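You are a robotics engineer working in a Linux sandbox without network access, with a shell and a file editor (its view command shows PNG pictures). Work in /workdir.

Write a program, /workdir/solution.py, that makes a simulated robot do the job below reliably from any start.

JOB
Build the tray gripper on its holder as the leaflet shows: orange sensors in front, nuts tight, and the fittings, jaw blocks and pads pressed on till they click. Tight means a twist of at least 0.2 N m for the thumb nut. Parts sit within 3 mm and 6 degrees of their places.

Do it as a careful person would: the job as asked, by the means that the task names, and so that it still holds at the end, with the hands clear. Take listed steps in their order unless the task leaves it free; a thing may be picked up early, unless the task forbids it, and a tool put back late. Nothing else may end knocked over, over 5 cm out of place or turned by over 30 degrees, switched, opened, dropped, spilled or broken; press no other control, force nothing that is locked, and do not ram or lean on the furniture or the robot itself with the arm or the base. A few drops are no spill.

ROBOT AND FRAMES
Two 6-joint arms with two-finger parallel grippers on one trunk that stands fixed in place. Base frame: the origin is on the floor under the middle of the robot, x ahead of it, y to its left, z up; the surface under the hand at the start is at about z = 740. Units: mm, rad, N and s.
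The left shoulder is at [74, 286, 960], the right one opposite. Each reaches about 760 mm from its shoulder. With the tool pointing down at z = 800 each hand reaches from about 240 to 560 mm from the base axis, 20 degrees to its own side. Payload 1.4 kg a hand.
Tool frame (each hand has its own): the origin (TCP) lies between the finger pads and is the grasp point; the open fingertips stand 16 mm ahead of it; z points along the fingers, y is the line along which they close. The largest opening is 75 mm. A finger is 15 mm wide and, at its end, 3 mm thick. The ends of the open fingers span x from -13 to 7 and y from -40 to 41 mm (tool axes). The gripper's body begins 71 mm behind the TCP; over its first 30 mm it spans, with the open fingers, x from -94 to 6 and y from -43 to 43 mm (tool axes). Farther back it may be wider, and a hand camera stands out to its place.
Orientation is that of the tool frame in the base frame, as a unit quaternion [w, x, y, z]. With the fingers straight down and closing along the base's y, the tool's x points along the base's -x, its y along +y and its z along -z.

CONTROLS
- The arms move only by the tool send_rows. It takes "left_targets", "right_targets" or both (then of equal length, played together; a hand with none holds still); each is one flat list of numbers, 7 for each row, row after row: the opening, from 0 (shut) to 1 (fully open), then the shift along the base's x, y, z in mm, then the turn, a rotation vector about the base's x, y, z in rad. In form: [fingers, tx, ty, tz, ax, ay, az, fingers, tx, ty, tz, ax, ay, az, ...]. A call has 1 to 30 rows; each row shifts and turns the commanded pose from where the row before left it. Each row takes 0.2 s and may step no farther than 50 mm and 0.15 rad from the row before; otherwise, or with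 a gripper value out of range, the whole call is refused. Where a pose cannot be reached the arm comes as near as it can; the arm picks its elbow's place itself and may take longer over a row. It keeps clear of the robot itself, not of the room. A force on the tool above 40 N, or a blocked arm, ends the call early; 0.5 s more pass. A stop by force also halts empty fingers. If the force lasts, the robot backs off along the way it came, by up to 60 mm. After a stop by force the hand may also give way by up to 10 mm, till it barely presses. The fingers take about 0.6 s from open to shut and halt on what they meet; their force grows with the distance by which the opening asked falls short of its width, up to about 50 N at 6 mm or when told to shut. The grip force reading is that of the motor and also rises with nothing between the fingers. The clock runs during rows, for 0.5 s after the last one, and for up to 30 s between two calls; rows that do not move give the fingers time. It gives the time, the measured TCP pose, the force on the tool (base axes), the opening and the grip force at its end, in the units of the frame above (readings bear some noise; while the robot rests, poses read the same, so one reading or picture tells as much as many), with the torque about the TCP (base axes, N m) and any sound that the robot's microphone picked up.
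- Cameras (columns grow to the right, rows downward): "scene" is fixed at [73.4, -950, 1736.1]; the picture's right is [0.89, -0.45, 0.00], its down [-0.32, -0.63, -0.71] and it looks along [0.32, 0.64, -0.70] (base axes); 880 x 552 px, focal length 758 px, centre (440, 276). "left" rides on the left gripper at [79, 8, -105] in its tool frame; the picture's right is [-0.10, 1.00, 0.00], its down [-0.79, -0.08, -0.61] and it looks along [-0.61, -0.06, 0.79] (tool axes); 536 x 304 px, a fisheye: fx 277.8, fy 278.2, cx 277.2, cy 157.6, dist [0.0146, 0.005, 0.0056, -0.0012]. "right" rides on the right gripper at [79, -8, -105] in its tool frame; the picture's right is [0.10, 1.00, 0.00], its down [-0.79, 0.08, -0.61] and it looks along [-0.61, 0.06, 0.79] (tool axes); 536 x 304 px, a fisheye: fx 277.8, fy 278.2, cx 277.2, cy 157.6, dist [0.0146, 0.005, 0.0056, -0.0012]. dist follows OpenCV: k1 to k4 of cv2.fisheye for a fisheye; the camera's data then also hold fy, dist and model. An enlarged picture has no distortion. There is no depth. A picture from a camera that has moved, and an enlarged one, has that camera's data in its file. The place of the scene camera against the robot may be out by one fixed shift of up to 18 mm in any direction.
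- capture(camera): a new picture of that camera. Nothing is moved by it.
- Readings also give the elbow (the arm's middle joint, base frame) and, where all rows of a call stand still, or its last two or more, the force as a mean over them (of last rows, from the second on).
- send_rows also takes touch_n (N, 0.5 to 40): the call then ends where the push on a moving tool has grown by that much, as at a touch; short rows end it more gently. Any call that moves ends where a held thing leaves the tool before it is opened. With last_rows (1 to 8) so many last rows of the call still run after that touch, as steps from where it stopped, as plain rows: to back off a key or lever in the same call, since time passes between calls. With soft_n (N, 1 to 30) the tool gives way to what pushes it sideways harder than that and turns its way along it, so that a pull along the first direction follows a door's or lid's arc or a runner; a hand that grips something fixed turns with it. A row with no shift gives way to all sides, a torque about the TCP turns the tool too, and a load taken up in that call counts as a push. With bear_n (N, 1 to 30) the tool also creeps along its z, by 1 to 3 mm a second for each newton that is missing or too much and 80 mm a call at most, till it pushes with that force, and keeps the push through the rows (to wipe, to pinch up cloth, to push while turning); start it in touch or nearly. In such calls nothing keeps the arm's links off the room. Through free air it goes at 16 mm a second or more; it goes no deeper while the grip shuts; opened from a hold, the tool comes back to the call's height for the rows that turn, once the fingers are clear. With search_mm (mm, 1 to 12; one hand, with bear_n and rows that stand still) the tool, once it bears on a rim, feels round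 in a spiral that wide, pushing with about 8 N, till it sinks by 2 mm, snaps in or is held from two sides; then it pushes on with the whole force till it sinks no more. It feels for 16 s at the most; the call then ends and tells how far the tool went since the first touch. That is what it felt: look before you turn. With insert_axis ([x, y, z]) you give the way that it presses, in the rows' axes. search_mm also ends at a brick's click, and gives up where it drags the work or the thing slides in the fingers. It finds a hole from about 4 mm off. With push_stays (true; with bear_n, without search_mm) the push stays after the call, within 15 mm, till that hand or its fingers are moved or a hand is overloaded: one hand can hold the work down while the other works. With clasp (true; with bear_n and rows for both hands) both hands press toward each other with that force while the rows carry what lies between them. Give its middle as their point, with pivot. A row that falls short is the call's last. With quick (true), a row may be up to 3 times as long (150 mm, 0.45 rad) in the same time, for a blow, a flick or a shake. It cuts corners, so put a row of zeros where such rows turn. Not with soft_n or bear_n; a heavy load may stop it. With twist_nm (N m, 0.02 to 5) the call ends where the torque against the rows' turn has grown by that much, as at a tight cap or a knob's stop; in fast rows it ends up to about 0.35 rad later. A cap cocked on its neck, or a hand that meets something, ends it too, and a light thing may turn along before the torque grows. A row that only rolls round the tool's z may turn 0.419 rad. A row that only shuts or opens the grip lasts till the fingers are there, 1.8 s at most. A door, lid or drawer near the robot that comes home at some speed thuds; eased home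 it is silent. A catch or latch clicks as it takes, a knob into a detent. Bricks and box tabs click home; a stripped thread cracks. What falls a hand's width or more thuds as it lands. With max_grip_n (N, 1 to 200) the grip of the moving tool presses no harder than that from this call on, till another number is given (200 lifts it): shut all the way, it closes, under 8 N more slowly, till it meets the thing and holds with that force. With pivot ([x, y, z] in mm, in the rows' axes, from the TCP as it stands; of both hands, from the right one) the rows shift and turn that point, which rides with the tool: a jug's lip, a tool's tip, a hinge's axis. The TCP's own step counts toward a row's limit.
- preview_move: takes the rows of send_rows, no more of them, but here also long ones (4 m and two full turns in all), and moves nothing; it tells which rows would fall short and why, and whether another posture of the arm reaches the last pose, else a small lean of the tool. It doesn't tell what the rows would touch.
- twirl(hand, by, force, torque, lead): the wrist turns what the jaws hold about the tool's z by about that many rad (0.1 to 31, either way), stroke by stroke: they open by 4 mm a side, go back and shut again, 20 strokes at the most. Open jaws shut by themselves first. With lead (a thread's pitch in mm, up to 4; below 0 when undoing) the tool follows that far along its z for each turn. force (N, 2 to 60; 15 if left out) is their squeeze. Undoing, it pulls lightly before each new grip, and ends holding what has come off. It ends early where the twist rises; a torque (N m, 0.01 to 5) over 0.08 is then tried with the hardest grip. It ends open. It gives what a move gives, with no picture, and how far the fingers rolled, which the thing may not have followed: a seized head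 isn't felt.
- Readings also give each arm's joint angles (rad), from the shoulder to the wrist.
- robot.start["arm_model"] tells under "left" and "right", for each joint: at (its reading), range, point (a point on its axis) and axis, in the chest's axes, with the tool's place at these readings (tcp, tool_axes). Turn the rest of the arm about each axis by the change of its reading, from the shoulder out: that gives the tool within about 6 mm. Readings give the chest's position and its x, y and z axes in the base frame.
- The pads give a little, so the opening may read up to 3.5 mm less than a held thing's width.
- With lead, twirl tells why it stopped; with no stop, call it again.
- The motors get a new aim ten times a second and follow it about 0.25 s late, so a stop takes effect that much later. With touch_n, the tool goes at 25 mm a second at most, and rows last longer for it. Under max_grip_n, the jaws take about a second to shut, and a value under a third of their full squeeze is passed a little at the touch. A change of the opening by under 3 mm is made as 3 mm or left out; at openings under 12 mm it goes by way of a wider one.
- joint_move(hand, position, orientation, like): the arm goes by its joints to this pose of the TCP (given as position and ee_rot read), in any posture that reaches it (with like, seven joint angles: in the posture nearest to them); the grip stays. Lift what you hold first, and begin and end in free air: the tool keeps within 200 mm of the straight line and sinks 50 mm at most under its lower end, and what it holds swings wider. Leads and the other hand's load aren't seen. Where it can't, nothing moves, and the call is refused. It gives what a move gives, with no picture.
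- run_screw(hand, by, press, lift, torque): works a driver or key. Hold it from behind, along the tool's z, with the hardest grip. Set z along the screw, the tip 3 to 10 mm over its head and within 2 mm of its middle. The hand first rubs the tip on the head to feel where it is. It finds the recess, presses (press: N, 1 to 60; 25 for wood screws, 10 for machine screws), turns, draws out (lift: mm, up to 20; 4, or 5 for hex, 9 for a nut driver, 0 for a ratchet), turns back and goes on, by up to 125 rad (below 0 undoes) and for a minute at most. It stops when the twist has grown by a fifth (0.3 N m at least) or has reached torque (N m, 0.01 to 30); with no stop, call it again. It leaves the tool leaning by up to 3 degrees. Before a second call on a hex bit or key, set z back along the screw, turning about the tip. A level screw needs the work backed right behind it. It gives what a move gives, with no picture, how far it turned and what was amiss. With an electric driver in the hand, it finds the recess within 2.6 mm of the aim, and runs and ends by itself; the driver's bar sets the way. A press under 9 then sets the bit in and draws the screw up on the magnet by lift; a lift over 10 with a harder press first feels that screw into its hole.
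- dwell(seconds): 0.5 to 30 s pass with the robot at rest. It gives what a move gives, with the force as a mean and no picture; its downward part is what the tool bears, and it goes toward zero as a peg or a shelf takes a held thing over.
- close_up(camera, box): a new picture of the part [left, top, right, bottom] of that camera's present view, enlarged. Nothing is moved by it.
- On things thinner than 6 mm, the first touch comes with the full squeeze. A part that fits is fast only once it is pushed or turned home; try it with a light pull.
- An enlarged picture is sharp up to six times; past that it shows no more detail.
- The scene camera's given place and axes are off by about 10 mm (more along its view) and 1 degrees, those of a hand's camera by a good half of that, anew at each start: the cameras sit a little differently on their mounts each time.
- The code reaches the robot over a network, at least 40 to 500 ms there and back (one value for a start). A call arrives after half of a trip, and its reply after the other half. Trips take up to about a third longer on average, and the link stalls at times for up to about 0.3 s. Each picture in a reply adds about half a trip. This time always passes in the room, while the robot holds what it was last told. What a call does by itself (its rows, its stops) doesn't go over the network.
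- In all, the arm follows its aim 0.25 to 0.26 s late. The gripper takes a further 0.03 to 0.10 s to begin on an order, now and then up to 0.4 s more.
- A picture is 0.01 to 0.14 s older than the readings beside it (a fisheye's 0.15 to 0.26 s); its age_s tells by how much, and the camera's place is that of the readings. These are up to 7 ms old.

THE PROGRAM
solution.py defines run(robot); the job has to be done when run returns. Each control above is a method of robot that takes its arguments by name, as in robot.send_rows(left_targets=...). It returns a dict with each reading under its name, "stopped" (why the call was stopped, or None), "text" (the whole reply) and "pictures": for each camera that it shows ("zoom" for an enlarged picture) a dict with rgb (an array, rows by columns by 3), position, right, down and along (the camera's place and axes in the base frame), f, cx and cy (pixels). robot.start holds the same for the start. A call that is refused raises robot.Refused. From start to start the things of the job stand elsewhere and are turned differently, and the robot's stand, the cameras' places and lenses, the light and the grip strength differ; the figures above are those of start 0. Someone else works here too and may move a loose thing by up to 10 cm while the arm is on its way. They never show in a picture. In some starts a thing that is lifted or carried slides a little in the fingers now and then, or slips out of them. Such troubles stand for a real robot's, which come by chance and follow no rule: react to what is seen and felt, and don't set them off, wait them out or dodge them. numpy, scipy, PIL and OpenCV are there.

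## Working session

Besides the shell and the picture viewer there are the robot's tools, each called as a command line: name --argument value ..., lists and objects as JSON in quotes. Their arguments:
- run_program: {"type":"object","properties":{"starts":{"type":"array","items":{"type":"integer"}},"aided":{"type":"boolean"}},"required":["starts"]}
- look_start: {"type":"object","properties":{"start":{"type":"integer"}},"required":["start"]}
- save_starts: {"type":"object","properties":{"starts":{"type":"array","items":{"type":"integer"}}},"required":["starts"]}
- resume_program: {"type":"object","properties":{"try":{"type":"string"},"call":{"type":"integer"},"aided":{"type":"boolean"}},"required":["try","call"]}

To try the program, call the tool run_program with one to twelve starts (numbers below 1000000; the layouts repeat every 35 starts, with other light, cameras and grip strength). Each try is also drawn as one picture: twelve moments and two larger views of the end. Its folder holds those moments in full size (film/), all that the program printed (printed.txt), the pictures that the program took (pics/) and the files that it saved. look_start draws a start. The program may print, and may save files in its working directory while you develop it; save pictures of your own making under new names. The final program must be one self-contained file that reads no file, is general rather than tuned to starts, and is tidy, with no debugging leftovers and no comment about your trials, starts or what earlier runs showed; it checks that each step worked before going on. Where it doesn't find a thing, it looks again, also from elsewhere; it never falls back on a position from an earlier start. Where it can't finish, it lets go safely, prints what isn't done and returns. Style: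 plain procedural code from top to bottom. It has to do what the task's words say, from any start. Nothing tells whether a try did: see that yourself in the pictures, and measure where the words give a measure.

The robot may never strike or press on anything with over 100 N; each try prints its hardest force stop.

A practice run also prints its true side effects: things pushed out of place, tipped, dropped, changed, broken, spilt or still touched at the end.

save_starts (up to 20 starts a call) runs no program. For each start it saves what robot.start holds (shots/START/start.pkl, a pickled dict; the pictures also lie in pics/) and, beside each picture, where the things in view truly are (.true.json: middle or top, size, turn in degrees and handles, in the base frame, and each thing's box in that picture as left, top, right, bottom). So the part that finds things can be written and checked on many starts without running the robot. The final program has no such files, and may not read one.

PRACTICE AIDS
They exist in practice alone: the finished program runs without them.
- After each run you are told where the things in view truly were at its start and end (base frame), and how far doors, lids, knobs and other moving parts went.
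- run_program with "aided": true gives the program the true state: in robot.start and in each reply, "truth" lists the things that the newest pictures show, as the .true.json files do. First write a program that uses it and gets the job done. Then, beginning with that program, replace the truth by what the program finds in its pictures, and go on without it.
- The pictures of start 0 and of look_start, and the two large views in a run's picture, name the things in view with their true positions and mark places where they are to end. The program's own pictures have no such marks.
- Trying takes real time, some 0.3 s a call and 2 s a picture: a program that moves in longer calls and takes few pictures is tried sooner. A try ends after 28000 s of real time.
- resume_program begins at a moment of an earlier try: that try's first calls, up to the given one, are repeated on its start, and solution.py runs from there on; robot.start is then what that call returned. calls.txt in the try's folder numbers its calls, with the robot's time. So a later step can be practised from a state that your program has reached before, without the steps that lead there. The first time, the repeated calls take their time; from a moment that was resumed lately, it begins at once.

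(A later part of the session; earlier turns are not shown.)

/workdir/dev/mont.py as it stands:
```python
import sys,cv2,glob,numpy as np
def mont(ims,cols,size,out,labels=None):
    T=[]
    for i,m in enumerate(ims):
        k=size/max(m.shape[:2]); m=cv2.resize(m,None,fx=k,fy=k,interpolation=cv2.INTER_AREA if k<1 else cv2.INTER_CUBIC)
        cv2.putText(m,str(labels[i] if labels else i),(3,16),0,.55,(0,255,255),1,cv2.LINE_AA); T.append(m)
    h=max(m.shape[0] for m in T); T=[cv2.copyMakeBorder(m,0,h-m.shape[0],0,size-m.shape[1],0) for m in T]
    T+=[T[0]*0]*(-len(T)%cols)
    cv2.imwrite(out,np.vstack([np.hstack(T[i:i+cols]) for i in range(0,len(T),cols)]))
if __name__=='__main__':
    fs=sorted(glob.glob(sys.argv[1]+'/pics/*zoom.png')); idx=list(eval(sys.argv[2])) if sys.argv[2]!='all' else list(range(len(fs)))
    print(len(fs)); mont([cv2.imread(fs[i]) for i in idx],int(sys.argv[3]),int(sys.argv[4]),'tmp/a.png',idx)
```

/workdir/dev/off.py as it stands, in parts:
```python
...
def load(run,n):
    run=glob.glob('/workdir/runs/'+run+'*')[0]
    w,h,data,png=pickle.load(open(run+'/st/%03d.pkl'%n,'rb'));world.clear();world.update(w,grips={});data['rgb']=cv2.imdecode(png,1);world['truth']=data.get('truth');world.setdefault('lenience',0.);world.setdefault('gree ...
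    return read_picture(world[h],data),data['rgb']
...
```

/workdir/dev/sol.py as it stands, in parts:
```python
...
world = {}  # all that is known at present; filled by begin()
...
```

run_program --starts '[0,1,7,8]' --aided true

```text
start 0: the program ran to its end; ended at 1478 s after 910 calls; force stops 0; side effects: grip nut on the floor; picture: runs/021_start0/film.png
truly, at the start (base frame, mm): adapter plate middle [550.0, 69.0, 745.0], turned 164.0 degrees; gripper head middle [370.0, 222.0, 760.0], turned 110.0 degrees; dowel pin middle [256.0, -340.0, 755.0], turned 124.0 degrees; finger plate middle [490.0, -243.0, 799.0], turned -90.0 degrees; lock pin middle [435.0, -374.0, 764.0], turned 90.0 degrees; tray sensor middle [301.0, -354.0, 768.0], turned -90.0 degrees; rubber buffer middle [252.0, -224.0, 757.0], turned -43.0 degrees; dowel pin middle [384.0, -195.0, 755.0], turned 56.0 degrees; finger plate middle [490.0, -287.0, 799.0], turned -90.0 degrees; lock pin middle [435.0, -426.0, 764.0], turned 90.0 degrees; tray sensor middle [349.0, -354.0, 768.0], turned -90.0 degrees; rubber buffer middle [527.0, -151.0, 756.0], turned -81.0 degrees; thumb nut middle [318.0, -47.0, 747.0], turned -47.0 degrees; air fitting middle [301.0, -306.0, 763.0], turned -90.0 degrees; jaw block middle [586.0, 166.0, 756.0], turned -90.0 degrees; finger pad middle [567.0, -321.0, 749.0], turned 140.0 degrees
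truly, at the end (base frame, mm): adapter plate middle [430.0, -50.0, 785.0], turned -90.0 degrees; gripper head middle [429.0, -49.0, 810.0], turned -90.0 degrees; finger plate middle [340.0, -220.0, 754.0], turned -90.0 degrees; lock pin middle [429.0, -132.0, 844.0], turned -179.0 degrees; tray sensor middle [383.0, -124.0, 865.0], turned -92.0 degrees; rubber buffer middle [477.0, -125.0, 858.0], turned 63.0 degrees; finger plate middle [430.0, -125.0, 889.0], turned -91.0 degrees; lock pin middle [429.0, 33.0, 844.0], turned 10.0 degrees; tray sensor middle [382.0, 25.0, 865.0], turned 43.0 degrees; rubber buffer middle [476.0, 26.0, 858.0], turned -4.0 degrees; thumb nut middle [430.0, -92.0, 835.0], turned -37.0 degrees; air fitting middle [423.0, -63.0, 827.0], turned 3.0 degrees; jaw block middle [430.0, -124.0, 838.0], turned -91.0 degrees; finger pad middle [567.0, -321.0, 749.0], turned 140.0 degrees; air fitting middle [423.0, -35.0, 827.0], turned 0.0 degrees; jaw block middle [429.0, 26.0, 838.0], turned -89.0 degrees
dowel ok
dowel ok
adapter ok
head ok
nut ok
nut FAILED
fitting ok
fitting ok
jaw ok
jaw ok
buffer ok
buffer ok
sensor ok
sensor ok
plate ok
plate FAILED
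pin ok
pin ok
pad ok
Not in place: nut, plate, pad
missing []
real 2233 s, clock 1478, calls 910, pics 308

start 1: the program ran to its end; ended at 444 s after 245 calls; force stops 0; side effects: none; picture: runs/021_start1/film.png
truly, at the start (base frame, mm): adapter plate middle [484.0, 504.0, 745.0], turned -47.0 degrees; gripper head middle [433.0, 327.0, 760.0], turned -108.0 degrees; dowel pin middle [560.0, -353.0, 755.0], turned 118.0 degrees; finger plate middle [540.0, -93.0, 799.0], turned -90.0 degrees; lock pin middle [485.0, -224.0, 764.0], turned 90.0 degrees; tray sensor middle [351.0, -204.0, 768.0], turned -90.0 degrees; rubber buffer middle [516.0, -336.0, 757.0], turned -105.0 degrees; dowel pin middle [386.0, -2.0, 755.0], turned -171.0 degrees; finger plate middle [540.0, -137.0, 799.0], turned -90.0 degrees; lock pin middle [485.0, -276.0, 764.0], turned 90.0 degrees; tray sensor middle [399.0, -204.0, 768.0], turned -90.0 degrees; rubber buffer middle [564.0, -17.0, 756.0], turned -94.0 degrees; thumb nut middle [307.0, 183.0, 747.0], turned -176.0 degrees; air fitting middle [351.0, -156.0, 763.0], turned -90.0 degrees; jaw block middle [560.0, 186.0, 752.0], turned -160.0 degrees; finger pad middle [573.0, -185.0, 749.0], turned 104.0 degrees
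truly, at the end (base frame, mm): adapter plate middle [480.0, 100.0, 785.0], turned -90.0 degrees; gripper head middle [429.0, 226.0, 765.0], turned -121.0 degrees; dowel pin middle [495.0, 87.0, 783.0], turned -170.0 degrees; finger plate middle [540.0, -93.0, 799.0], turned -90.0 degrees; lock pin middle [485.0, -224.0, 764.0], turned 90.0 degrees; tray sensor middle [351.0, -204.0, 768.0], turned -90.0 degrees; rubber buffer middle [516.0, -336.0, 757.0], turned -105.0 degrees; dowel pin middle [495.0, 113.0, 784.0], turned -96.0 degrees; finger plate middle [540.0, -137.0, 799.0], turned -90.0 degrees; lock pin middle [485.0, -276.0, 764.0], turned 90.0 degrees; tray sensor middle [399.0, -204.0, 768.0], turned -90.0 degrees; rubber buffer middle [564.0, -17.0, 756.0], turned -94.0 degrees; thumb nut middle [307.0, 183.0, 747.0], turned -176.0 degrees; air fitting middle [351.0, -156.0, 763.0], turned -90.0 degrees; jaw block middle [560.0, 185.0, 752.0], turned -151.0 degrees; finger pad middle [573.0, -185.0, 749.0], turned 104.0 degrees
dowel ok
dowel ok
adapter ok
head FAILED
Not in place: head, nut, nut, fitting, fitting, jaw, jaw, buffer, buffer, sensor, sensor, plate, plate, pin, pin, pad, pad
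missing []
real 635 s, clock 444, calls 245, pics 109

start 7: the program ran to its end; ended at 1545 s after 946 calls; force stops 1, the hardest at 44 N; side effects: none; picture: runs/021_start7/film.png
truly, at the start (base frame, mm): adapter plate middle [448.0, 118.0, 745.0], turned 179.0 degrees; gripper head middle [307.0, 283.0, 760.0], turned -84.0 degrees; dowel pin middle [439.0, -130.0, 755.0], turned 86.0 degrees; finger plate middle [490.0, -193.0, 799.0], turned -90.0 degrees; lock pin middle [435.0, -324.0, 764.0], turned 90.0 degrees; tray sensor middle [301.0, -304.0, 768.0], turned -90.0 degrees; rubber buffer middle [598.0, -172.0, 757.0], turned -60.0 degrees; dowel pin middle [395.0, -249.0, 755.0], turned -163.0 degrees; finger plate middle [490.0, -237.0, 799.0], turned -90.0 degrees; lock pin middle [435.0, -376.0, 764.0], turned 90.0 degrees; tray sensor middle [349.0, -304.0, 768.0], turned -90.0 degrees; rubber buffer middle [578.0, -110.0, 756.0], turned 16.0 degrees; thumb nut middle [341.0, 93.0, 747.0], turned 142.0 degrees; air fitting middle [301.0, -256.0, 763.0], turned -90.0 degrees; jaw block middle [448.0, 198.0, 756.0], turned -98.0 degrees; finger pad middle [567.0, -321.0, 749.0], turned -120.0 degrees
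truly, at the end (base frame, mm): adapter plate middle [430.0, 0.0, 785.0], turned -90.0 degrees; gripper head middle [430.0, 1.0, 810.0], turned -90.0 degrees; dowel pin middle [454.0, -109.0, 744.0], turned 9.0 degrees; finger plate middle [431.0, -73.0, 889.0], turned -89.0 degrees; lock pin middle [431.0, -82.0, 844.0], turned -178.0 degrees; tray sensor middle [384.0, -75.0, 865.0], turned -105.0 degrees; rubber buffer middle [477.0, 75.0, 858.0], turned 121.0 degrees; finger plate middle [511.0, -238.0, 794.0], turned -90.0 degrees; lock pin middle [435.0, -391.0, 762.0], turned 97.0 degrees; tray sensor middle [383.0, 76.0, 865.0], turned 180.0 degrees; rubber buffer middle [478.0, -74.0, 858.0], turned 23.0 degrees; thumb nut middle [430.0, -42.0, 835.0], turned 150.0 degrees; air fitting middle [424.0, -13.0, 827.0], turned 71.0 degrees; jaw block middle [431.0, -74.0, 838.0], turned -89.0 degrees; finger pad middle [431.0, -71.0, 943.0], turned -89.0 degrees; thumb nut middle [352.0, 11.0, 751.0], turned -84.0 degrees
dowel ok
dowel FAILED
adapter ok
head ok
nut ok
nut FAILED
fitting ok
fitting FAILED
jaw ok
jaw ok
buffer ok
buffer ok
sensor ok
sensor ok
plate ok
plate FAILED
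pin ok
pin FAILED
pad ok
Not in place: dowel, nut, fitting, plate, pin, pad
missing []
real 2426 s, clock 1544, calls 946, pics 383

start 8: the program ran to its end; ended at 347 s after 230 calls; force stops 0; side effects: none; picture: runs/021_start8/film.png
truly, at the start (base frame, mm): adapter plate middle [451.0, 301.0, 745.0], turned -79.0 degrees; gripper head middle [261.0, 171.0, 760.0], turned 88.0 degrees; dowel pin middle [360.0, -227.0, 755.0], turned -40.0 degrees; finger plate middle [490.0, -243.0, 799.0], turned -90.0 degrees; lock pin middle [435.0, -374.0, 764.0], turned 90.0 degrees; tray sensor middle [301.0, -354.0, 768.0], turned -90.0 degrees; rubber buffer middle [418.0, -317.0, 757.0], turned -168.0 degrees; dowel pin middle [473.0, 65.0, 755.0], turned 93.0 degrees; finger plate middle [490.0, -287.0, 799.0], turned -90.0 degrees; lock pin middle [435.0, -426.0, 764.0], turned 90.0 degrees; tray sensor middle [349.0, -354.0, 768.0], turned -90.0 degrees; rubber buffer middle [362.0, -154.0, 756.0], turned 161.0 degrees; thumb nut middle [403.0, 66.0, 747.0], turned -42.0 degrees; air fitting middle [301.0, -306.0, 763.0], turned -90.0 degrees; jaw block middle [504.0, 151.0, 752.0], turned -36.0 degrees; finger pad middle [527.0, -352.0, 749.0], turned 121.0 degrees
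truly, at the end (base frame, mm): adapter plate middle [481.0, 208.0, 745.0], turned -82.0 degrees; gripper head middle [261.0, 171.0, 760.0], turned 88.0 degrees; dowel pin middle [445.0, -37.0, 783.0], turned -154.0 degrees; finger plate middle [490.0, -243.0, 799.0], turned -90.0 degrees; lock pin middle [435.0, -374.0, 764.0], turned 90.0 degrees; tray sensor middle [301.0, -354.0, 768.0], turned -90.0 degrees; rubber buffer middle [418.0, -317.0, 757.0], turned -168.0 degrees; dowel pin middle [445.0, -63.0, 783.0], turned 89.0 degrees; finger plate middle [490.0, -287.0, 799.0], turned -90.0 degrees; lock pin middle [435.0, -426.0, 764.0], turned 90.0 degrees; tray sensor middle [349.0, -354.0, 768.0], turned -90.0 degrees; rubber buffer middle [362.0, -154.0, 756.0], turned 161.0 degrees; thumb nut middle [403.0, 66.0, 747.0], turned -42.0 degrees; air fitting middle [301.0, -306.0, 763.0], turned -90.0 degrees; jaw block middle [547.0, 116.0, 752.0], turned -18.0 degrees; finger pad middle [527.0, -352.0, 749.0], turned 121.0 degrees
dowel ok
dowel ok
adapter FAILED
Not in place: adapter, head, nut, nut, fitting, fitting, jaw, jaw, buffer, buffer, sensor, sensor, plate, plate, pin, pin, pad, pad
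missing []
real 532 s, clock 347, calls 230, pics 131
```

```bash
cd /workdir && python3 dev/sm.py 021
```

```text
== 021_start0
survey 57.1 p 16 
dowel c20 p16: [r t9s0>t9s0] FORGET(dowel c29) !take(c29) GO_AND_SEE FOUND [r t-9s0>t-9s0] !check_load(c44) L6.07 p1.47 @[-0.1 0.1 0.2] y0.0 t0.9  66s
dowel c54 p27: [r t9s0>t9s0] FORGET(dowel c64) !travel(c64) !bring(c64) !install(c64) GO_AND_SEE FOUND [r t31s15>t27s0 sl2 LAY] !check_load(c76) !take(c76) PUT_AWAY [r t27s0>t27s0 LAY] [r t-27s0>t63s0] !check_load(c110) L7.51 p-0.5 @[0. -0.1 0.3] y0.0 t0.4  137s
adapter c120 p47: [l t18s0>t18s0 LAY] FORGET(adapter c132) !travel(c132) !set_down(c132) GO_AND_SEE FOUND [l t18s0>t18s0 LAY] [l t18s0>t18s0] L50.6 p39.9 L39.0 p39.5 FEEL p-0.8 @[-0.4 -0.2 0.1] y0.2 t0.3  145s
head c179 p63: [l t9s0>t9s0 LAY] FORGET(head c190) !travel(c190) !set_down(c190) GO_AND_SEE FOUND [l t-9s0>t-9s0 LAY] [r t18s0>t18s0] L40.4 p-0.0 @[-0.1 0. -0.1] y-0.4 t0.2  134s
nut c233 p79: [r t9s0>t9s0] FORGET(nut c244) !travel(c244) !bring(c244) !install(c244) GO_AND_SEE FOUND [r t-9s0>t-9s0] L6.71 p6.7 @[-0.1 0. 6.2] y127.7 t0.2  79s
nut c270 p92: [r t0s0>t0s0] <thud, thud, thud> <T : thud, thud, thud> FORGET(nut c282) !travel(c282) !bring(c282) !install(c282) GO_AND_SEE GO_AND_SEE GO_AND_SEE GO_AND_SEE NONE GO_AND_SEE GO_AND_SEE GO_AND_SEE GO_AND_SEE NONE FAILED 95s
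fitting c308 p110: [r t8s0>t9s0] FORGET(fitting c320) !travel(c320) !bring(c320) !install(c320) GO_AND_SEE GO_AND_SEE GO_AND_SEE FOUND [r t-9s0>t-9s0] !check_load(c345) L6.36 p2.09 L1.11 L1.01 <snap> L-1.4 @[0. 0. 0.1] y0.0 t0.1  130s
fitting c361 p131: [l t39s30>t27s0 sl1 LAY] FORGET(fitting c373) !travel(c373) !set_down(c373) GO_AND_SEE FOUND [r t31s15>t27s0 LAY] [r t36s0>t-54s0] L3.07 p2.17 L1.6 L1.03 L-0.4 <snap> L-2.5 @[0. -0. 0.2] y0.0 t0.5  167s
jaw c423 p147: [l t27s0>t27s0] FORGET(jaw c436) !travel(c436) !bring(c436) !install(c436) GO_AND_SEE FOUND [l t27s0>t27s0] L4.3 p1.35 L0.23 L-0.9 L-3.8 L-8.3 @[-0.1 0.2 1.2] y-2.2 t0.1 PRESS_ON_TOP <snap> @[-0.1 0.2 -0.2] y-1.5 t0.1  152s
jaw c479 p161: [l t9s0>t9s0] FORGET(jaw c491) !travel(c491) !bring(c491) !install(c491) GO_AND_SEE FOUND [l t9s0>t9s0] L1.34 p0.92 L-0.0 <snap> L-1.9 @[0.1 0. -0. ] y0.6 t0.2  104s
buffer c519 p173: [r t9s0>t9s0] FORGET(buffer c529) !take(c529) GO_AND_SEE FOUND [r t-9s0>t-9s0] L8.88 p1.23 @[0. 0.1 0.1] y0.0 t0.6  79s
buffer c554 p184: [r t9s0>t9s0 LAY] FORGET(buffer c564) !travel(c564) !set_down(c564) GO_AND_SEE FOUND [l t9s0>t9s0 LAY] [l t27s0>t-63s0] L1.26 p-0.2 @[-0.3 0.1 -0.1] y0.0 t1.3  120s
sensor c606 p200: [r t9s0>t9s0] FORGET(sensor c617) !travel(c617) !bring(c617) GO_AND_SEE GO_AND_SEE GO_AND_SEE !look_at_seat(c628) FORGET(sensor c628) @[-434.5 107.7 -825. ] y2.7 t0.3 NOTSEEN !install(c628) GO_AND_SEE FOUND [r t-9s0>t-9s0] L6.83 p1.21 @[0.1 -0.1 0.3] y0.0 t0.3  133s
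sensor c653 p217: [r t-33s30>t-16s0 sl2 LAY] FORGET(sensor c664) !travel(c664) !set_down(c664) GO_AND_SEE GO_AND_SEE FOUND [r t2s0>t2s0 LAY] [l t20s0>t-72s0] L3.97 p-0.0 @[0. 0. 0.] y-0.0 t0.3  156s
plate c713 p239: [r t18s1>t18s0] !check_load(c727) !check_load(c728) !check_load(c730) !check_load(c731) !bring(c731) !install(c731) PUT_AWAY !check_load(c733) [r t18s2>t18s0] L15.5 p-0.2 @[-0. -0. -0.1] y-0.0 t0.4  112s
plate c758 p254: [l t11s0>t18s0] FORGET(plate c761) !take(c761) GO_AND_SEE GO_AND_SEE GO_AND_SEE GO_AND_SEE NONE GO_AND_SEE GO_AND_SEE GO_AND_SEE GO_AND_SEE NONE FAILED 80s
pin c786 p272: [r t-1s0>t0s0] FORGET(pin c798) !travel(c798) !bring(c798) !install(c798) GO_AND_SEE FOUND [r t-24s15>t-23s15] !check_load(c813) L19.1 p-0.6 @[-0. -0.2 0.5] y-0.0 t2.6  86s
pin c823 p283: [r t9s0>t9s0 LAY] FORGET(pin c832) !take(c832) GO_AND_SEE FOUND [r t-9s0>t-9s0 LAY] [r t0s0>t30s30] !check_load(c861) L11.9 p0.46 @[-0. 0. 0.] y0.0 t0.2  107s
pad c872 p297: [r t18s0>t18s0] FORGET(pad c880) !take(c880) GO_AND_SEE FOUND [r t18s0>t18s0] L2.09 p1.91 L0.87 <snap> L-0.0 @[0.7 -1.2 -0.8] y0.1 t1.0  92s
 missing [] 2232.8s
== 021_start1
survey 103.1 p 28 
dowel c39 p28: [l t9s0>t9s0] FORGET(dowel c50) !travel(c50) !bring(c50) !install(c50) GO_AND_SEE FOUND [r t27s0>t27s0] !check_load(c68) L8.41 p2.56 L0.12 p2.26 FEEL p1.24 @[0.1 0. 0.5] y-0.0 t0.7  117s
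dowel c81 p40: [r t36s0>t-54s0] FORGET(dowel c92) !travel(c92) !bring(c92) !install(c92) GO_AND_SEE FOUND [l t27s0>t27s0 LAY] [r t36s0>t-54s0] !check_load(c125) L2.36 p1.62 @[0.1 0.1 0.2] y-0.0 t0.7  121s
adapter c135 p56: [l t9s0>t9s0] FORGET(adapter c148) !travel(c148) !bring(c148) !install(c148) GO_AND_SEE FOUND [l t9s0>t9s0] L49.4 p39.3 L39.0 p38.8 FEEL p-0.7 @[-0.1 -0. -0. ] y0.0 t0.1  109s
head c178 p68: [l t0s0>t0s0] FORGET(head c189) !travel(c189) !bring(c189) !install(c189) GO_AND_SEE FOUND [l t-18s0>t-18s0] STOP(c202 row 6: the held thing left the tool [reset]) FORGET(head c202) !travel(c202) !bring(c202) !install(c202) GO_AND_SEE GO_AND_SEE GO_AND_SEE GO_AND_SEE NONE GO_AND_SEE GO_AND_SEE GO_AND_SEE GO_AND_SEE NONE FAILED 180s
 missing [] 634.9s
== 021_start7
survey 97.4 p 25 
dowel c37 p25: [r t9s0>t9s0] FORGET(dowel c49) !travel(c49) !bring(c49) !install(c49) GO_AND_SEE FOUND [r t-9s0>t-9s0] !check_load(c64) L12.3 L6.84 p-0.3 @[-0. 0.1 0.2] y0.0 t0.8  84s
dowel c79 p37: NONE FORGET(dowel c79) GO_AND_SEE FOUND NONE FAILED 14s
adapter c82 p39: [r t27s0>t27s0] FORGET(adapter c93) !travel(c93) !bring(c93) !install(c93) GO_AND_SEE FOUND [r t18s0>t18s0] L49.5 p39.0 L33.7 p0.06 @[-0.5 -0. -0.1] y0.0 t0.2  87s
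head c120 p51: [l t9s0>t9s0] FORGET(head c132) !travel(c132) !bring(c132) !install(c132) GO_AND_SEE FOUND [l t18s0>t-72s0 LAY] [l t36s0>t-54s0] L31.0 p0.78 @[-0.3 -0.1 -0.2] y-0.1 t0.2  149s
nut c178 p67: [r t9s0>t9s0] FORGET(nut c190) !travel(c190) !bring(c190) !install(c190) GO_AND_SEE GO_AND_SEE GO_AND_SEE GO_AND_SEE [l t18s0>t18s0] L10.4 L6.84 p6.68 @[0.1 0.1 5.7] y-75.0 t0.5  148s
nut c241 p93: GO_AND_SEE GO_AND_SEE GO_AND_SEE GO_AND_SEE NONE GO_AND_SEE GO_AND_SEE GO_AND_SEE GO_AND_SEE NONE FAILED 77s
fitting c272 p114: [r t9s0>t9s0] FORGET(fitting c283) !travel(c283) !bring(c283) !install(c283) GO_AND_SEE GO_AND_SEE GO_AND_SEE GO_AND_SEE [r t-9s0>t-9s0] !check_load(c312) L5.93 p2.37 L1.28 L0.51 <snap> L-1.7 @[-0. 0.1 0.2] y0.0 t0.2  137s
fitting c328 p137: GO_AND_SEE GO_AND_SEE GO_AND_SEE GO_AND_SEE NONE GO_AND_SEE GO_AND_SEE GO_AND_SEE GO_AND_SEE NONE FAILED 86s
jaw c362 p162: [l t18s0>t18s0] FORGET(jaw c374) !travel(c374) !bring(c374) !install(c374) GO_AND_SEE FOUND [l t18s0>t18s0] L6.28 L2.91 p1.51 L0.91 <snap> L-2.1 @[0.2 0.1 -0.1] y0.0 t0.2  130s
jaw c408 p174: [l t18s0>t18s0] FORGET(jaw c419) !travel(c419) !bring(c419) !install(c419) GO_AND_SEE GO_AND_SEE FOUND [l t9s0>t9s0] L2.0 p0.51 L0.94 L0.07 <snap> L-1.9 @[0. 0.1 -0.3] y-0.2 t0.2  139s
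buffer c456 p191: [r t18s0>t18s0] FORGET(buffer c467) !travel(c467) !bring(c467) !install(c467) GO_AND_SEE FOUND [r t-9s0>t-9s0] L7.25 p1.46 @[0.1 -0.1 0.3] y0.0 t0.5  70s
buffer c493 p203: [r t27s0>t27s0] FORGET(buffer c504) !travel(c504) !bring(c504) !install(c504) GO_AND_SEE FOUND [r t31s15>t27s0 LAY] [l t36s0>t-54s0] L1.49 p0.49 @[0.3 -0. 0.1] y0.0 t1.2  124s
sensor c546 p219: [r t9s0>t9s0] FORGET(sensor c558) !travel(c558) !bring(c558) GO_AND_SEE GO_AND_SEE GO_AND_SEE !look_at_seat(c569) FORGET(sensor c569) @[-423.7 71.8 -824.1] y1.8 t0.2 NOTSEEN !install(c569) GO_AND_SEE GO_AND_SEE FOUND [r t-9s0>t-9s0] L10.2 L8.93 p0.81 @[0. -0.1 0.3] y-0.0 t0.3  134s
sensor c607 p243: [r t-33s30>t-16s0 sl1 LAY] FORGET(sensor c618) !travel(c618) !set_down(c618) GO_AND_SEE FOUND [l t-22s15>t-22s15 LAY] [l t20s0>t-72s0] FORGET(sensor c641) !take(c642) GO_AND_SEE FOUND [l t38s0>t-54s0] L4.9 p0.94 @[-0.3 -0.4 1.6] y-0.0 t0.9  173s
plate c668 p263: [r t18s2>t18s0] !check_load(c679) !take(c679) PUT_AWAY !travel(c681) !check_load(c683) [r t18s1>t18s0] L17.1 L15.3 p-2.0 @[-0. -0. -0.1] y0.2 t0.3  122s
plate c714 p274: [r t34s0>t27s0] FORGET(plate c716) !take(c716) GO_AND_SEE GO_AND_SEE GO_AND_SEE GO_AND_SEE NONE GO_AND_SEE GO_AND_SEE !travel(c744) STOP(c745 row 8: the force on the tool passed its limit at 44 N (the r) !travel(c746) GO_AND_SEE GO_AND_SEE NONE FAILED 119s
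pin c759 p304: [r t-9s0>t-18s15] FORGET(pin c768) !take(c768) GO_AND_SEE GO_AND_SEE GO_AND_SEE GO_AND_SEE [r t-40s30>t-39s30] !check_load(c802) L20.0 p-0.4 @[0.1 0.1 0.6] y0.0 t0.7  133s
pin c812 p330: GO_AND_SEE GO_AND_SEE GO_AND_SEE GO_AND_SEE NONE GO_AND_SEE GO_AND_SEE GO_AND_SEE GO_AND_SEE NONE FAILED 94s
pad c852 p359: [r t18s0>t18s0] FORGET(pad c863) !travel(c863) !bring(c863) !install(c863) GO_AND_SEE GO_AND_SEE GO_AND_SEE FOUND [r t18s0>t18s0] L7.74 L10.2 L10.3 L9.81 L10.7 L10.4 L8.97 L9.88 !find_mouth(c932) p9.94 L10.4 p9.6 FEEL p-0.0 L-0.5 <snap> L-1.5 @[0.5 2.8 -0.4] y0.5 t2.2  304s
 missing [] 2426.1s
== 021_start8
survey 145.1 p 42  GO_AND_SEE GO_AND_SEE GO_AND_SEE
dowel c57 p42: [r t9s0>t9s0] FORGET(dowel c69) !travel(c69) !bring(c69) !install(c69) GO_AND_SEE FOUND [l t18s0>t18s0] !check_load(c85) L4.9 p0.44 @[0. -0.1 0.4] y0.0 t0.7  80s
dowel c95 p54: [r t27s0>t27s0 LAY] FORGET(dowel c107) !travel(c107) !set_down(c107) GO_AND_SEE GO_AND_SEE FOUND [l t27s0>t27s0 LAY] [l t-27s0>t63s0] L4.64 p0.29 @[0. -0.1 0.5] y0.0 t0.4  136s
adapter c156 p76: [l t18s0>t18s0] FORGET(adapter c167) !travel(c167) !bring(c167) !install(c167) GO_AND_SEE GO_AND_SEE GO_AND_SEE GO_AND_SEE NONE GO_AND_SEE GO_AND_SEE GO_AND_SEE GO_AND_SEE NONE FAILED 168s
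 missing [] 531.5s
```

```bash
cd /workdir && for s in 0 1 7 8; do echo == $s; grep -n -A2 "TRUE {" runs/021_start$s/log.txt | grep -E "TRUE|PIC" | cut -c1-260; done; cat dev/ov.py
```

```text
== 0
== 1
== 7
== 8
# python3 dev/ov.py RUN "idx" cols size [raw]
import sys,cv2,glob,os
sys.path.insert(0,'/workdir/dev')
from mont import mont
run=glob.glob('/workdir/runs/'+sys.argv[1]+'*')[0]
fs={int(os.path.basename(f)[:3]):f for f in glob.glob(run+'/ov/*.jpg')}
idx=sorted(fs) if sys.argv[2]=='all' else [i for i in eval(sys.argv[2]) if i in fs]
mont([cv2.imread(fs[i]) for i in idx],int(sys.argv[3]),int(sys.argv[4]),'/workdir/tmp/a.png',idx)
```

```bash
cd /workdir && for s in 0 1 7 8; do echo == $s; grep -A8 "EXTRA" runs/021_start$s/log.txt | grep -E "PIC" | awk '{printf "%s ",$4}'; echo; done; cd dev; python3 -c "
from off import *
pic,rgb=load('021_start8',80)
print(world['truth'])
"
```

```text
== 0
97 98 99 100 101 103 104 105 116 117 118 120 121 122 224 225 226 258 259 260 261 262 263 265 266 267 
== 1
79 80 81 84 85 86 91 92 93 
== 7
73 74 77 78 79 82 83 84 95 96 97 99 100 101 104 105 106 120 121 122 125 126 127 128 129 130 140 141 142 145 146 147 149 150 151 181 182 183 233 234 235 280 281 282 284 285 286 289 290 311 312 315 316 321 322 337 338 342 343 346 347 366 367 373 374 
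== 8
62 63 64 89 90 91 94 95 96 100 101 102 
[{'name': 'adapter plate', 'centre': [481.0, 208.0, 745.0], 'size': [110.0, 52.0, 10.0], 'yaw': -82.0, 'tilt': 0, 'foot_top_z': [740.0, 750.0]}, {'name': 'gripper head', 'centre': [261.0, 171.0, 760.0], 'size': [180.0, 52.0, 41.0], 'yaw': 88.0, 'tilt': 0, 'foot_top_z': [740.0, 781.0]}, {'name': 'dowel pin', 'centre': [445.0, -37.0, 783.0], 'size': [8.0, 8.0, 31.0], 'yaw': -154.0, 'tilt': 0, 'foot_top_z': [768.0, 799.0]}, {'name': 'finger plate', 'centre': [490.0, -243.0, 799.0], 'size': [4.0, 64.0, 110.0], 'yaw': -90.0, 'tilt': 2, 'foot_top_z': [744.0, 854.0]}, {'name': 'lock pin', 'centre': [435.0, -374.0, 764.0], 'size': [14.0, 14.0, 41.0], 'yaw': 90.0, 'tilt': 92, 'foot_top_z': [756.0, 771.0]}, {'name': 'tray sensor', 'centre': [301.0, -354.0, 768.0], 'size': [16.0, 14.0, 47.0], 'yaw': -90.0, 'tilt': 0, 'foot_top_z': [745.0, 792.0]}, {'name': 'rubber buffer', 'centre': [418.0, -317.0, 757.0], 'size': [16.0, 16.0, 33.0], 'yaw': -168.0, 'tilt': 0, 'foot_top_z': [740.0, 773.0]}, {'name': 'dowel pin', 'centre': [445.0, -63.0, 783.0], 'size': [8.0, 8.0, 31.0], 'yaw': 89.0, 'tilt': 0, 'foot_top_z': [768.0, 799.0]}, {'name': 'finger plate', 'centre': [490.0, -287.0, 799.0], 'size': [4.0, 64.0, 110.0], 'yaw': -90.0, 'tilt': 2, 'foot_top_z': [744.0, 854.0]}, {'name': 'tray sensor', 'centre': [349.0, -354.0, 768.0], 'size': [16.0, 14.0, 47.0], 'yaw': -90.0, 'tilt': 0, 'foot_top_z': [745.0, 792.0]}, {'name': 'rubber buffer', 'centre': [362.0, -154.0, 756.0], 'size': [16.0, 16.0, 33.0], 'yaw': 161.0, 'tilt': 0, 'foot_top_z': [740.0, 773.0]}, {'name': 'thumb nut', 'centre': [403.0, 66.0, 747.0], 'size': [26.0, 26.0, 15.0], 'yaw': -42.0, 'tilt': 0, 'foot_top_z': [740.0, 755.0]}, {'name': 'air fitting', 'centre': [301.0, -306.0, 763.0], 'size':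 [17.0, 15.0, 34.0], 'yaw': -90.0, 'tilt': 0, 'foot_top_z': [746.0, 780.0]}, {'name': 'jaw block', 'centre': [547.0, 116.0, 752.0], 'size': [24.0, 116.0, 32.0], 'yaw': -18.0, 'tilt': 90, 'foot_top_z': [740.0, 764.0]}, {'name': 'finger pad', 'centre': [527.0, -352.0, 749.0], 'size': [16.0, 74.0, 19.0], 'yaw': 121.0, 'tilt': 0, 'foot_top_z': [740.0, 759.0]}, {'name': 'thumb nut', 'centre': [348.0, -64.0, 747.0], 'size': [26.0, 26.0, 15.0], 'yaw': -81.0, 'tilt': 0, 'foot_top_z': [740.0, 755.0]}]
```

```bash
cd /workdir && python3 dev/ov.py 021_start8 "[80,81,86,87,88,89,90,91,92,93,94,95]" 3 520
```

```text
(no output)
```

View /workdir/tmp/a.png

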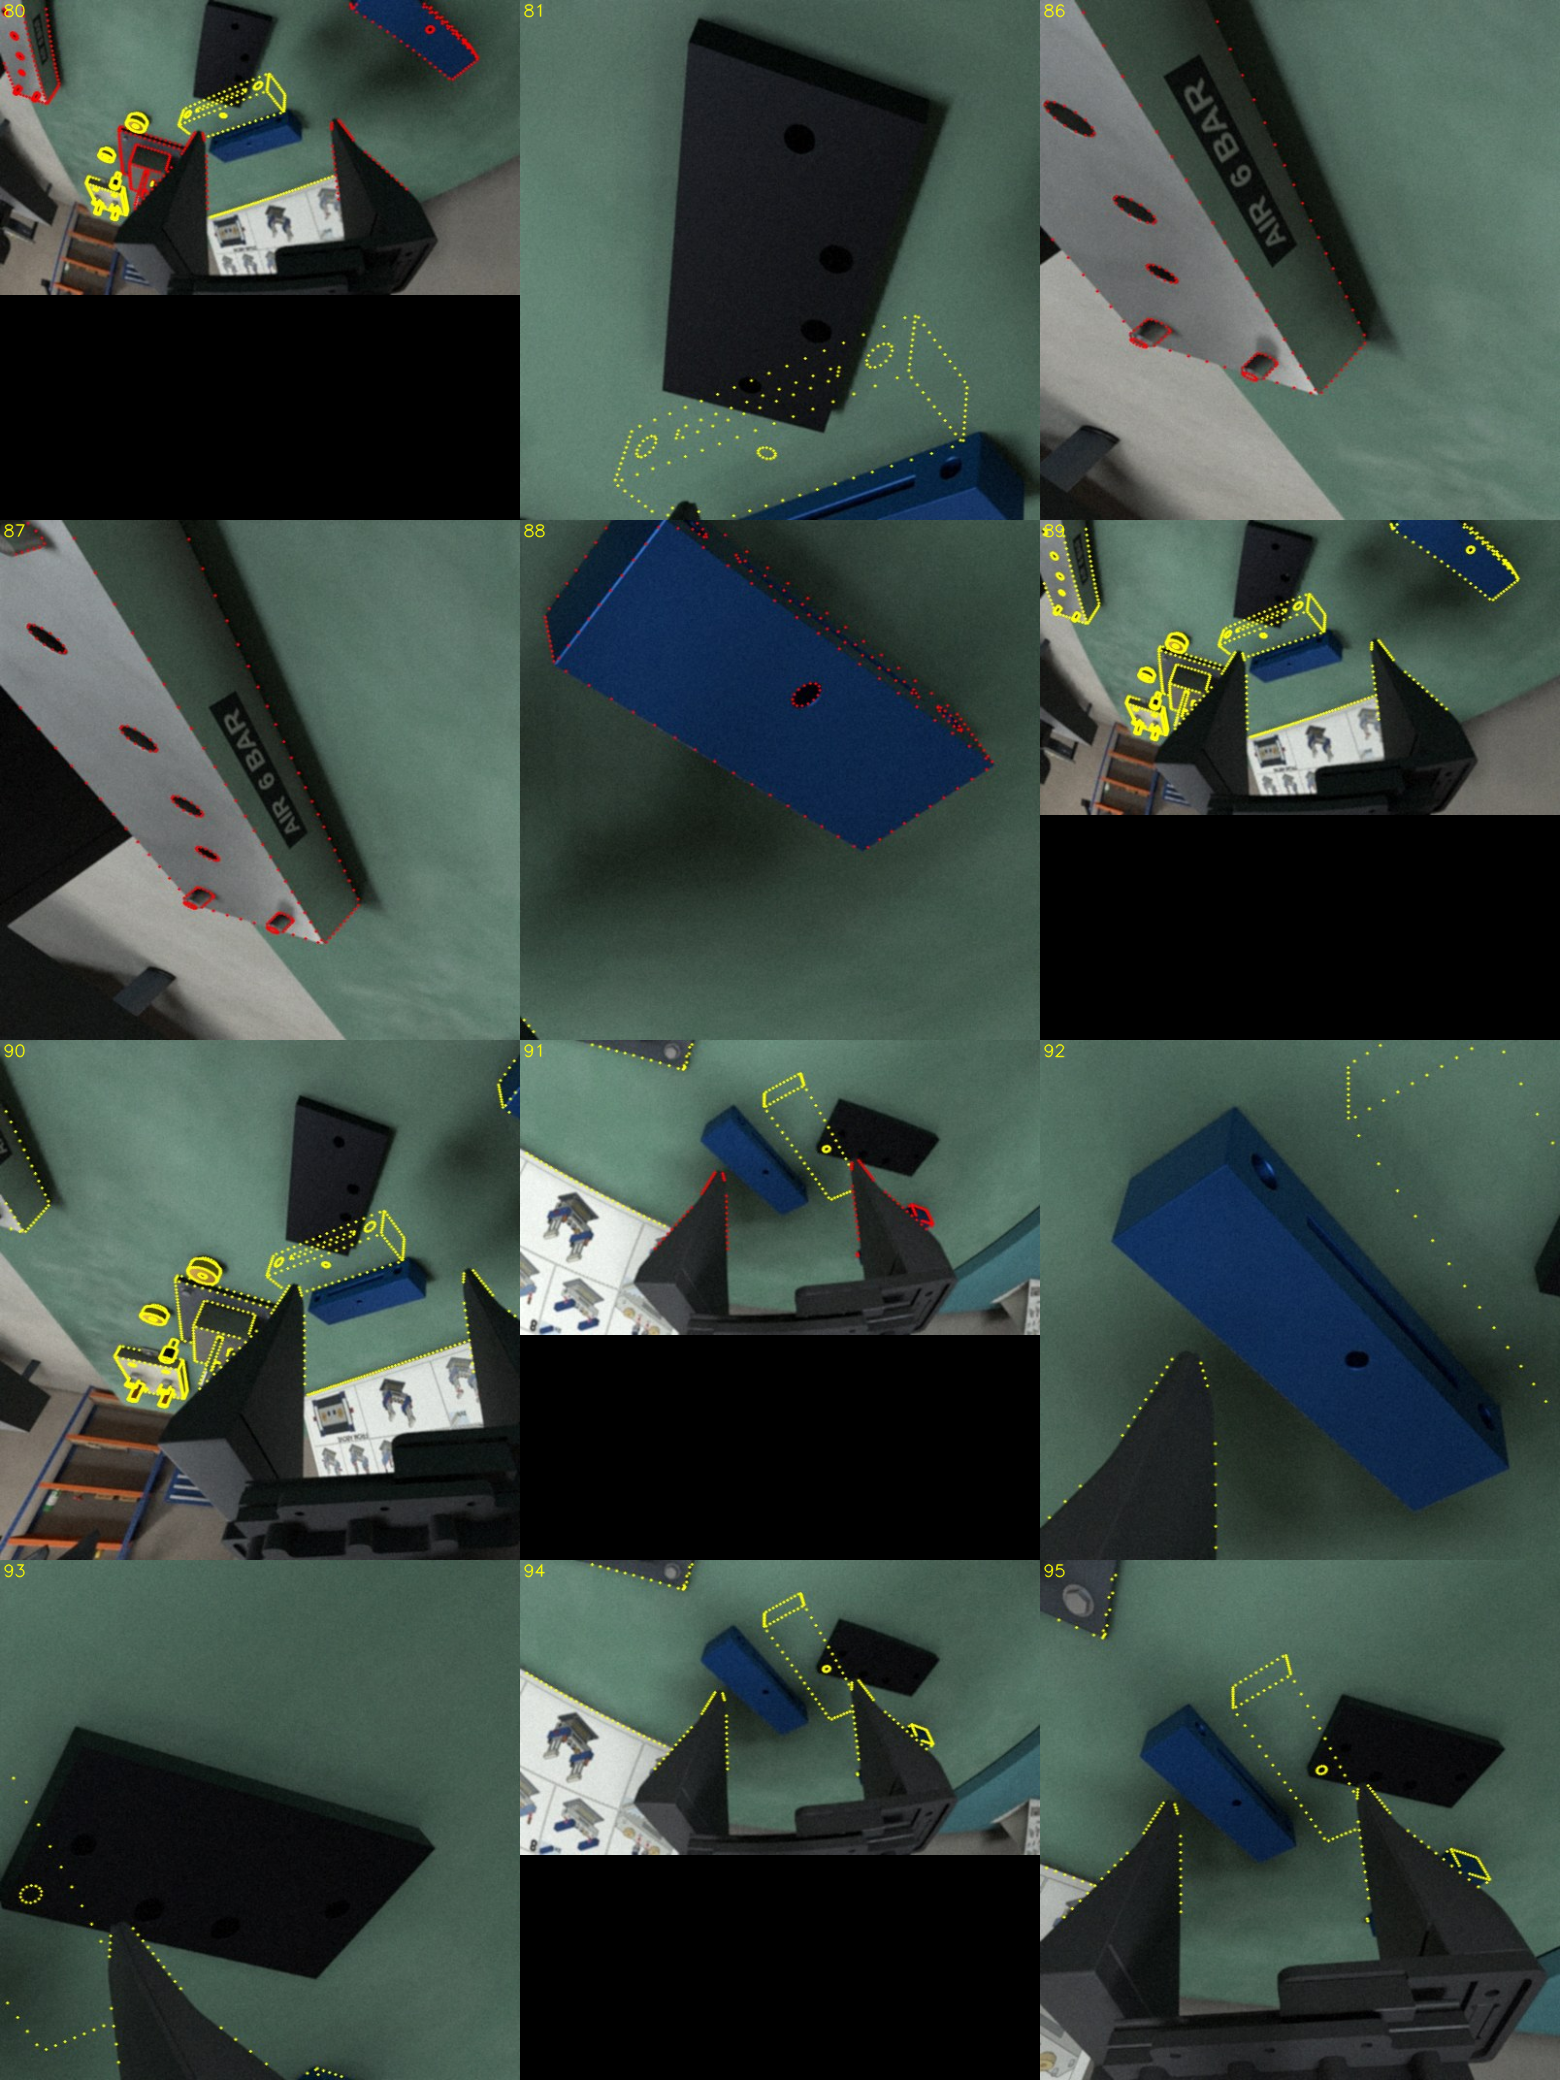

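```bash
cd /workdir && python3 - <<'E'
import sys,cv2
sys.path.insert(0,'dev')
from mont import mont
L=[(1,77),(1,78),(1,80),(1,83),(1,85),(1,92),(0,256),(0,257),(0,259),(0,260),(0,262),(0,266)]
mont([cv2.imread(f'runs/021_start{s}/ov/{n:03d}.jpg') for s,n in L],3,520,'tmp/a.png',[f'{s}:{n}' for s,n in L])
E
```

```text
(no output)
```

View /workdir/tmp/a.png

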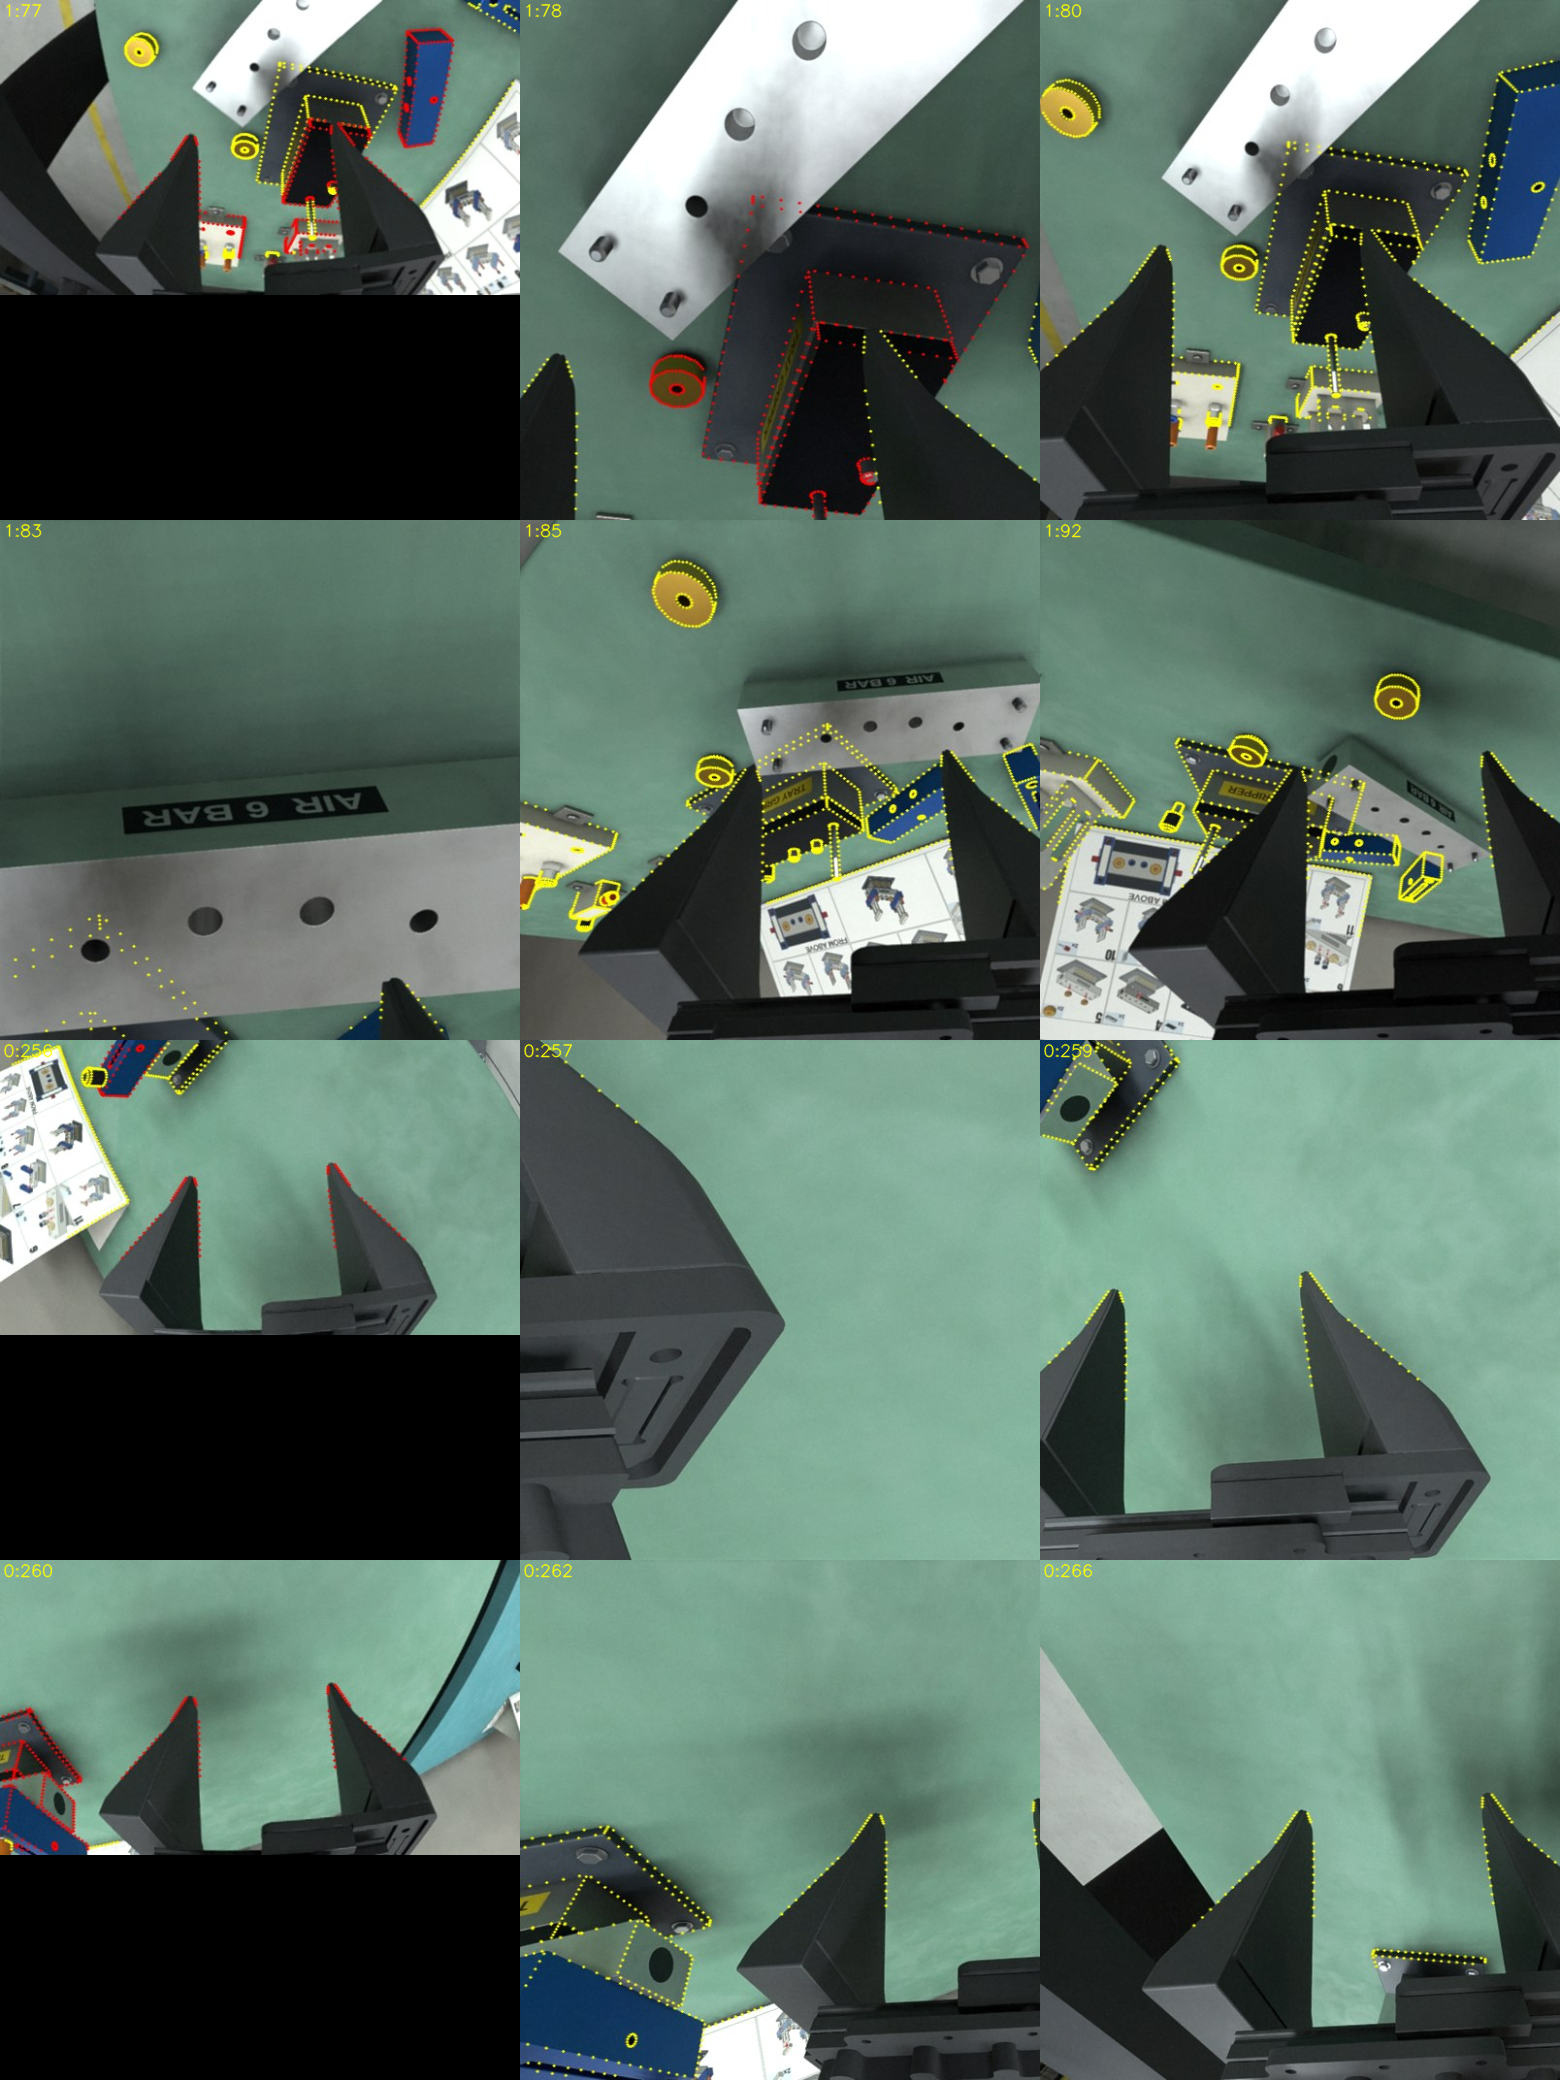

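```bash
cd /workdir && python3 - <<'E'
import sys,cv2
sys.path.insert(0,'dev')
from mont import mont
L=[(7,n) for n in (38,39,71,72,74,78,96,100,119,121,126,141,146,279,281,285,310,312,316,338)]
mont([cv2.imread(f'runs/021_start{s}/ov/{n:03d}.jpg') for s,n in L],4,490,'tmp/a.png',[f'{s}:{n}' for s,n in L])
E
```

```text
(no output)
```

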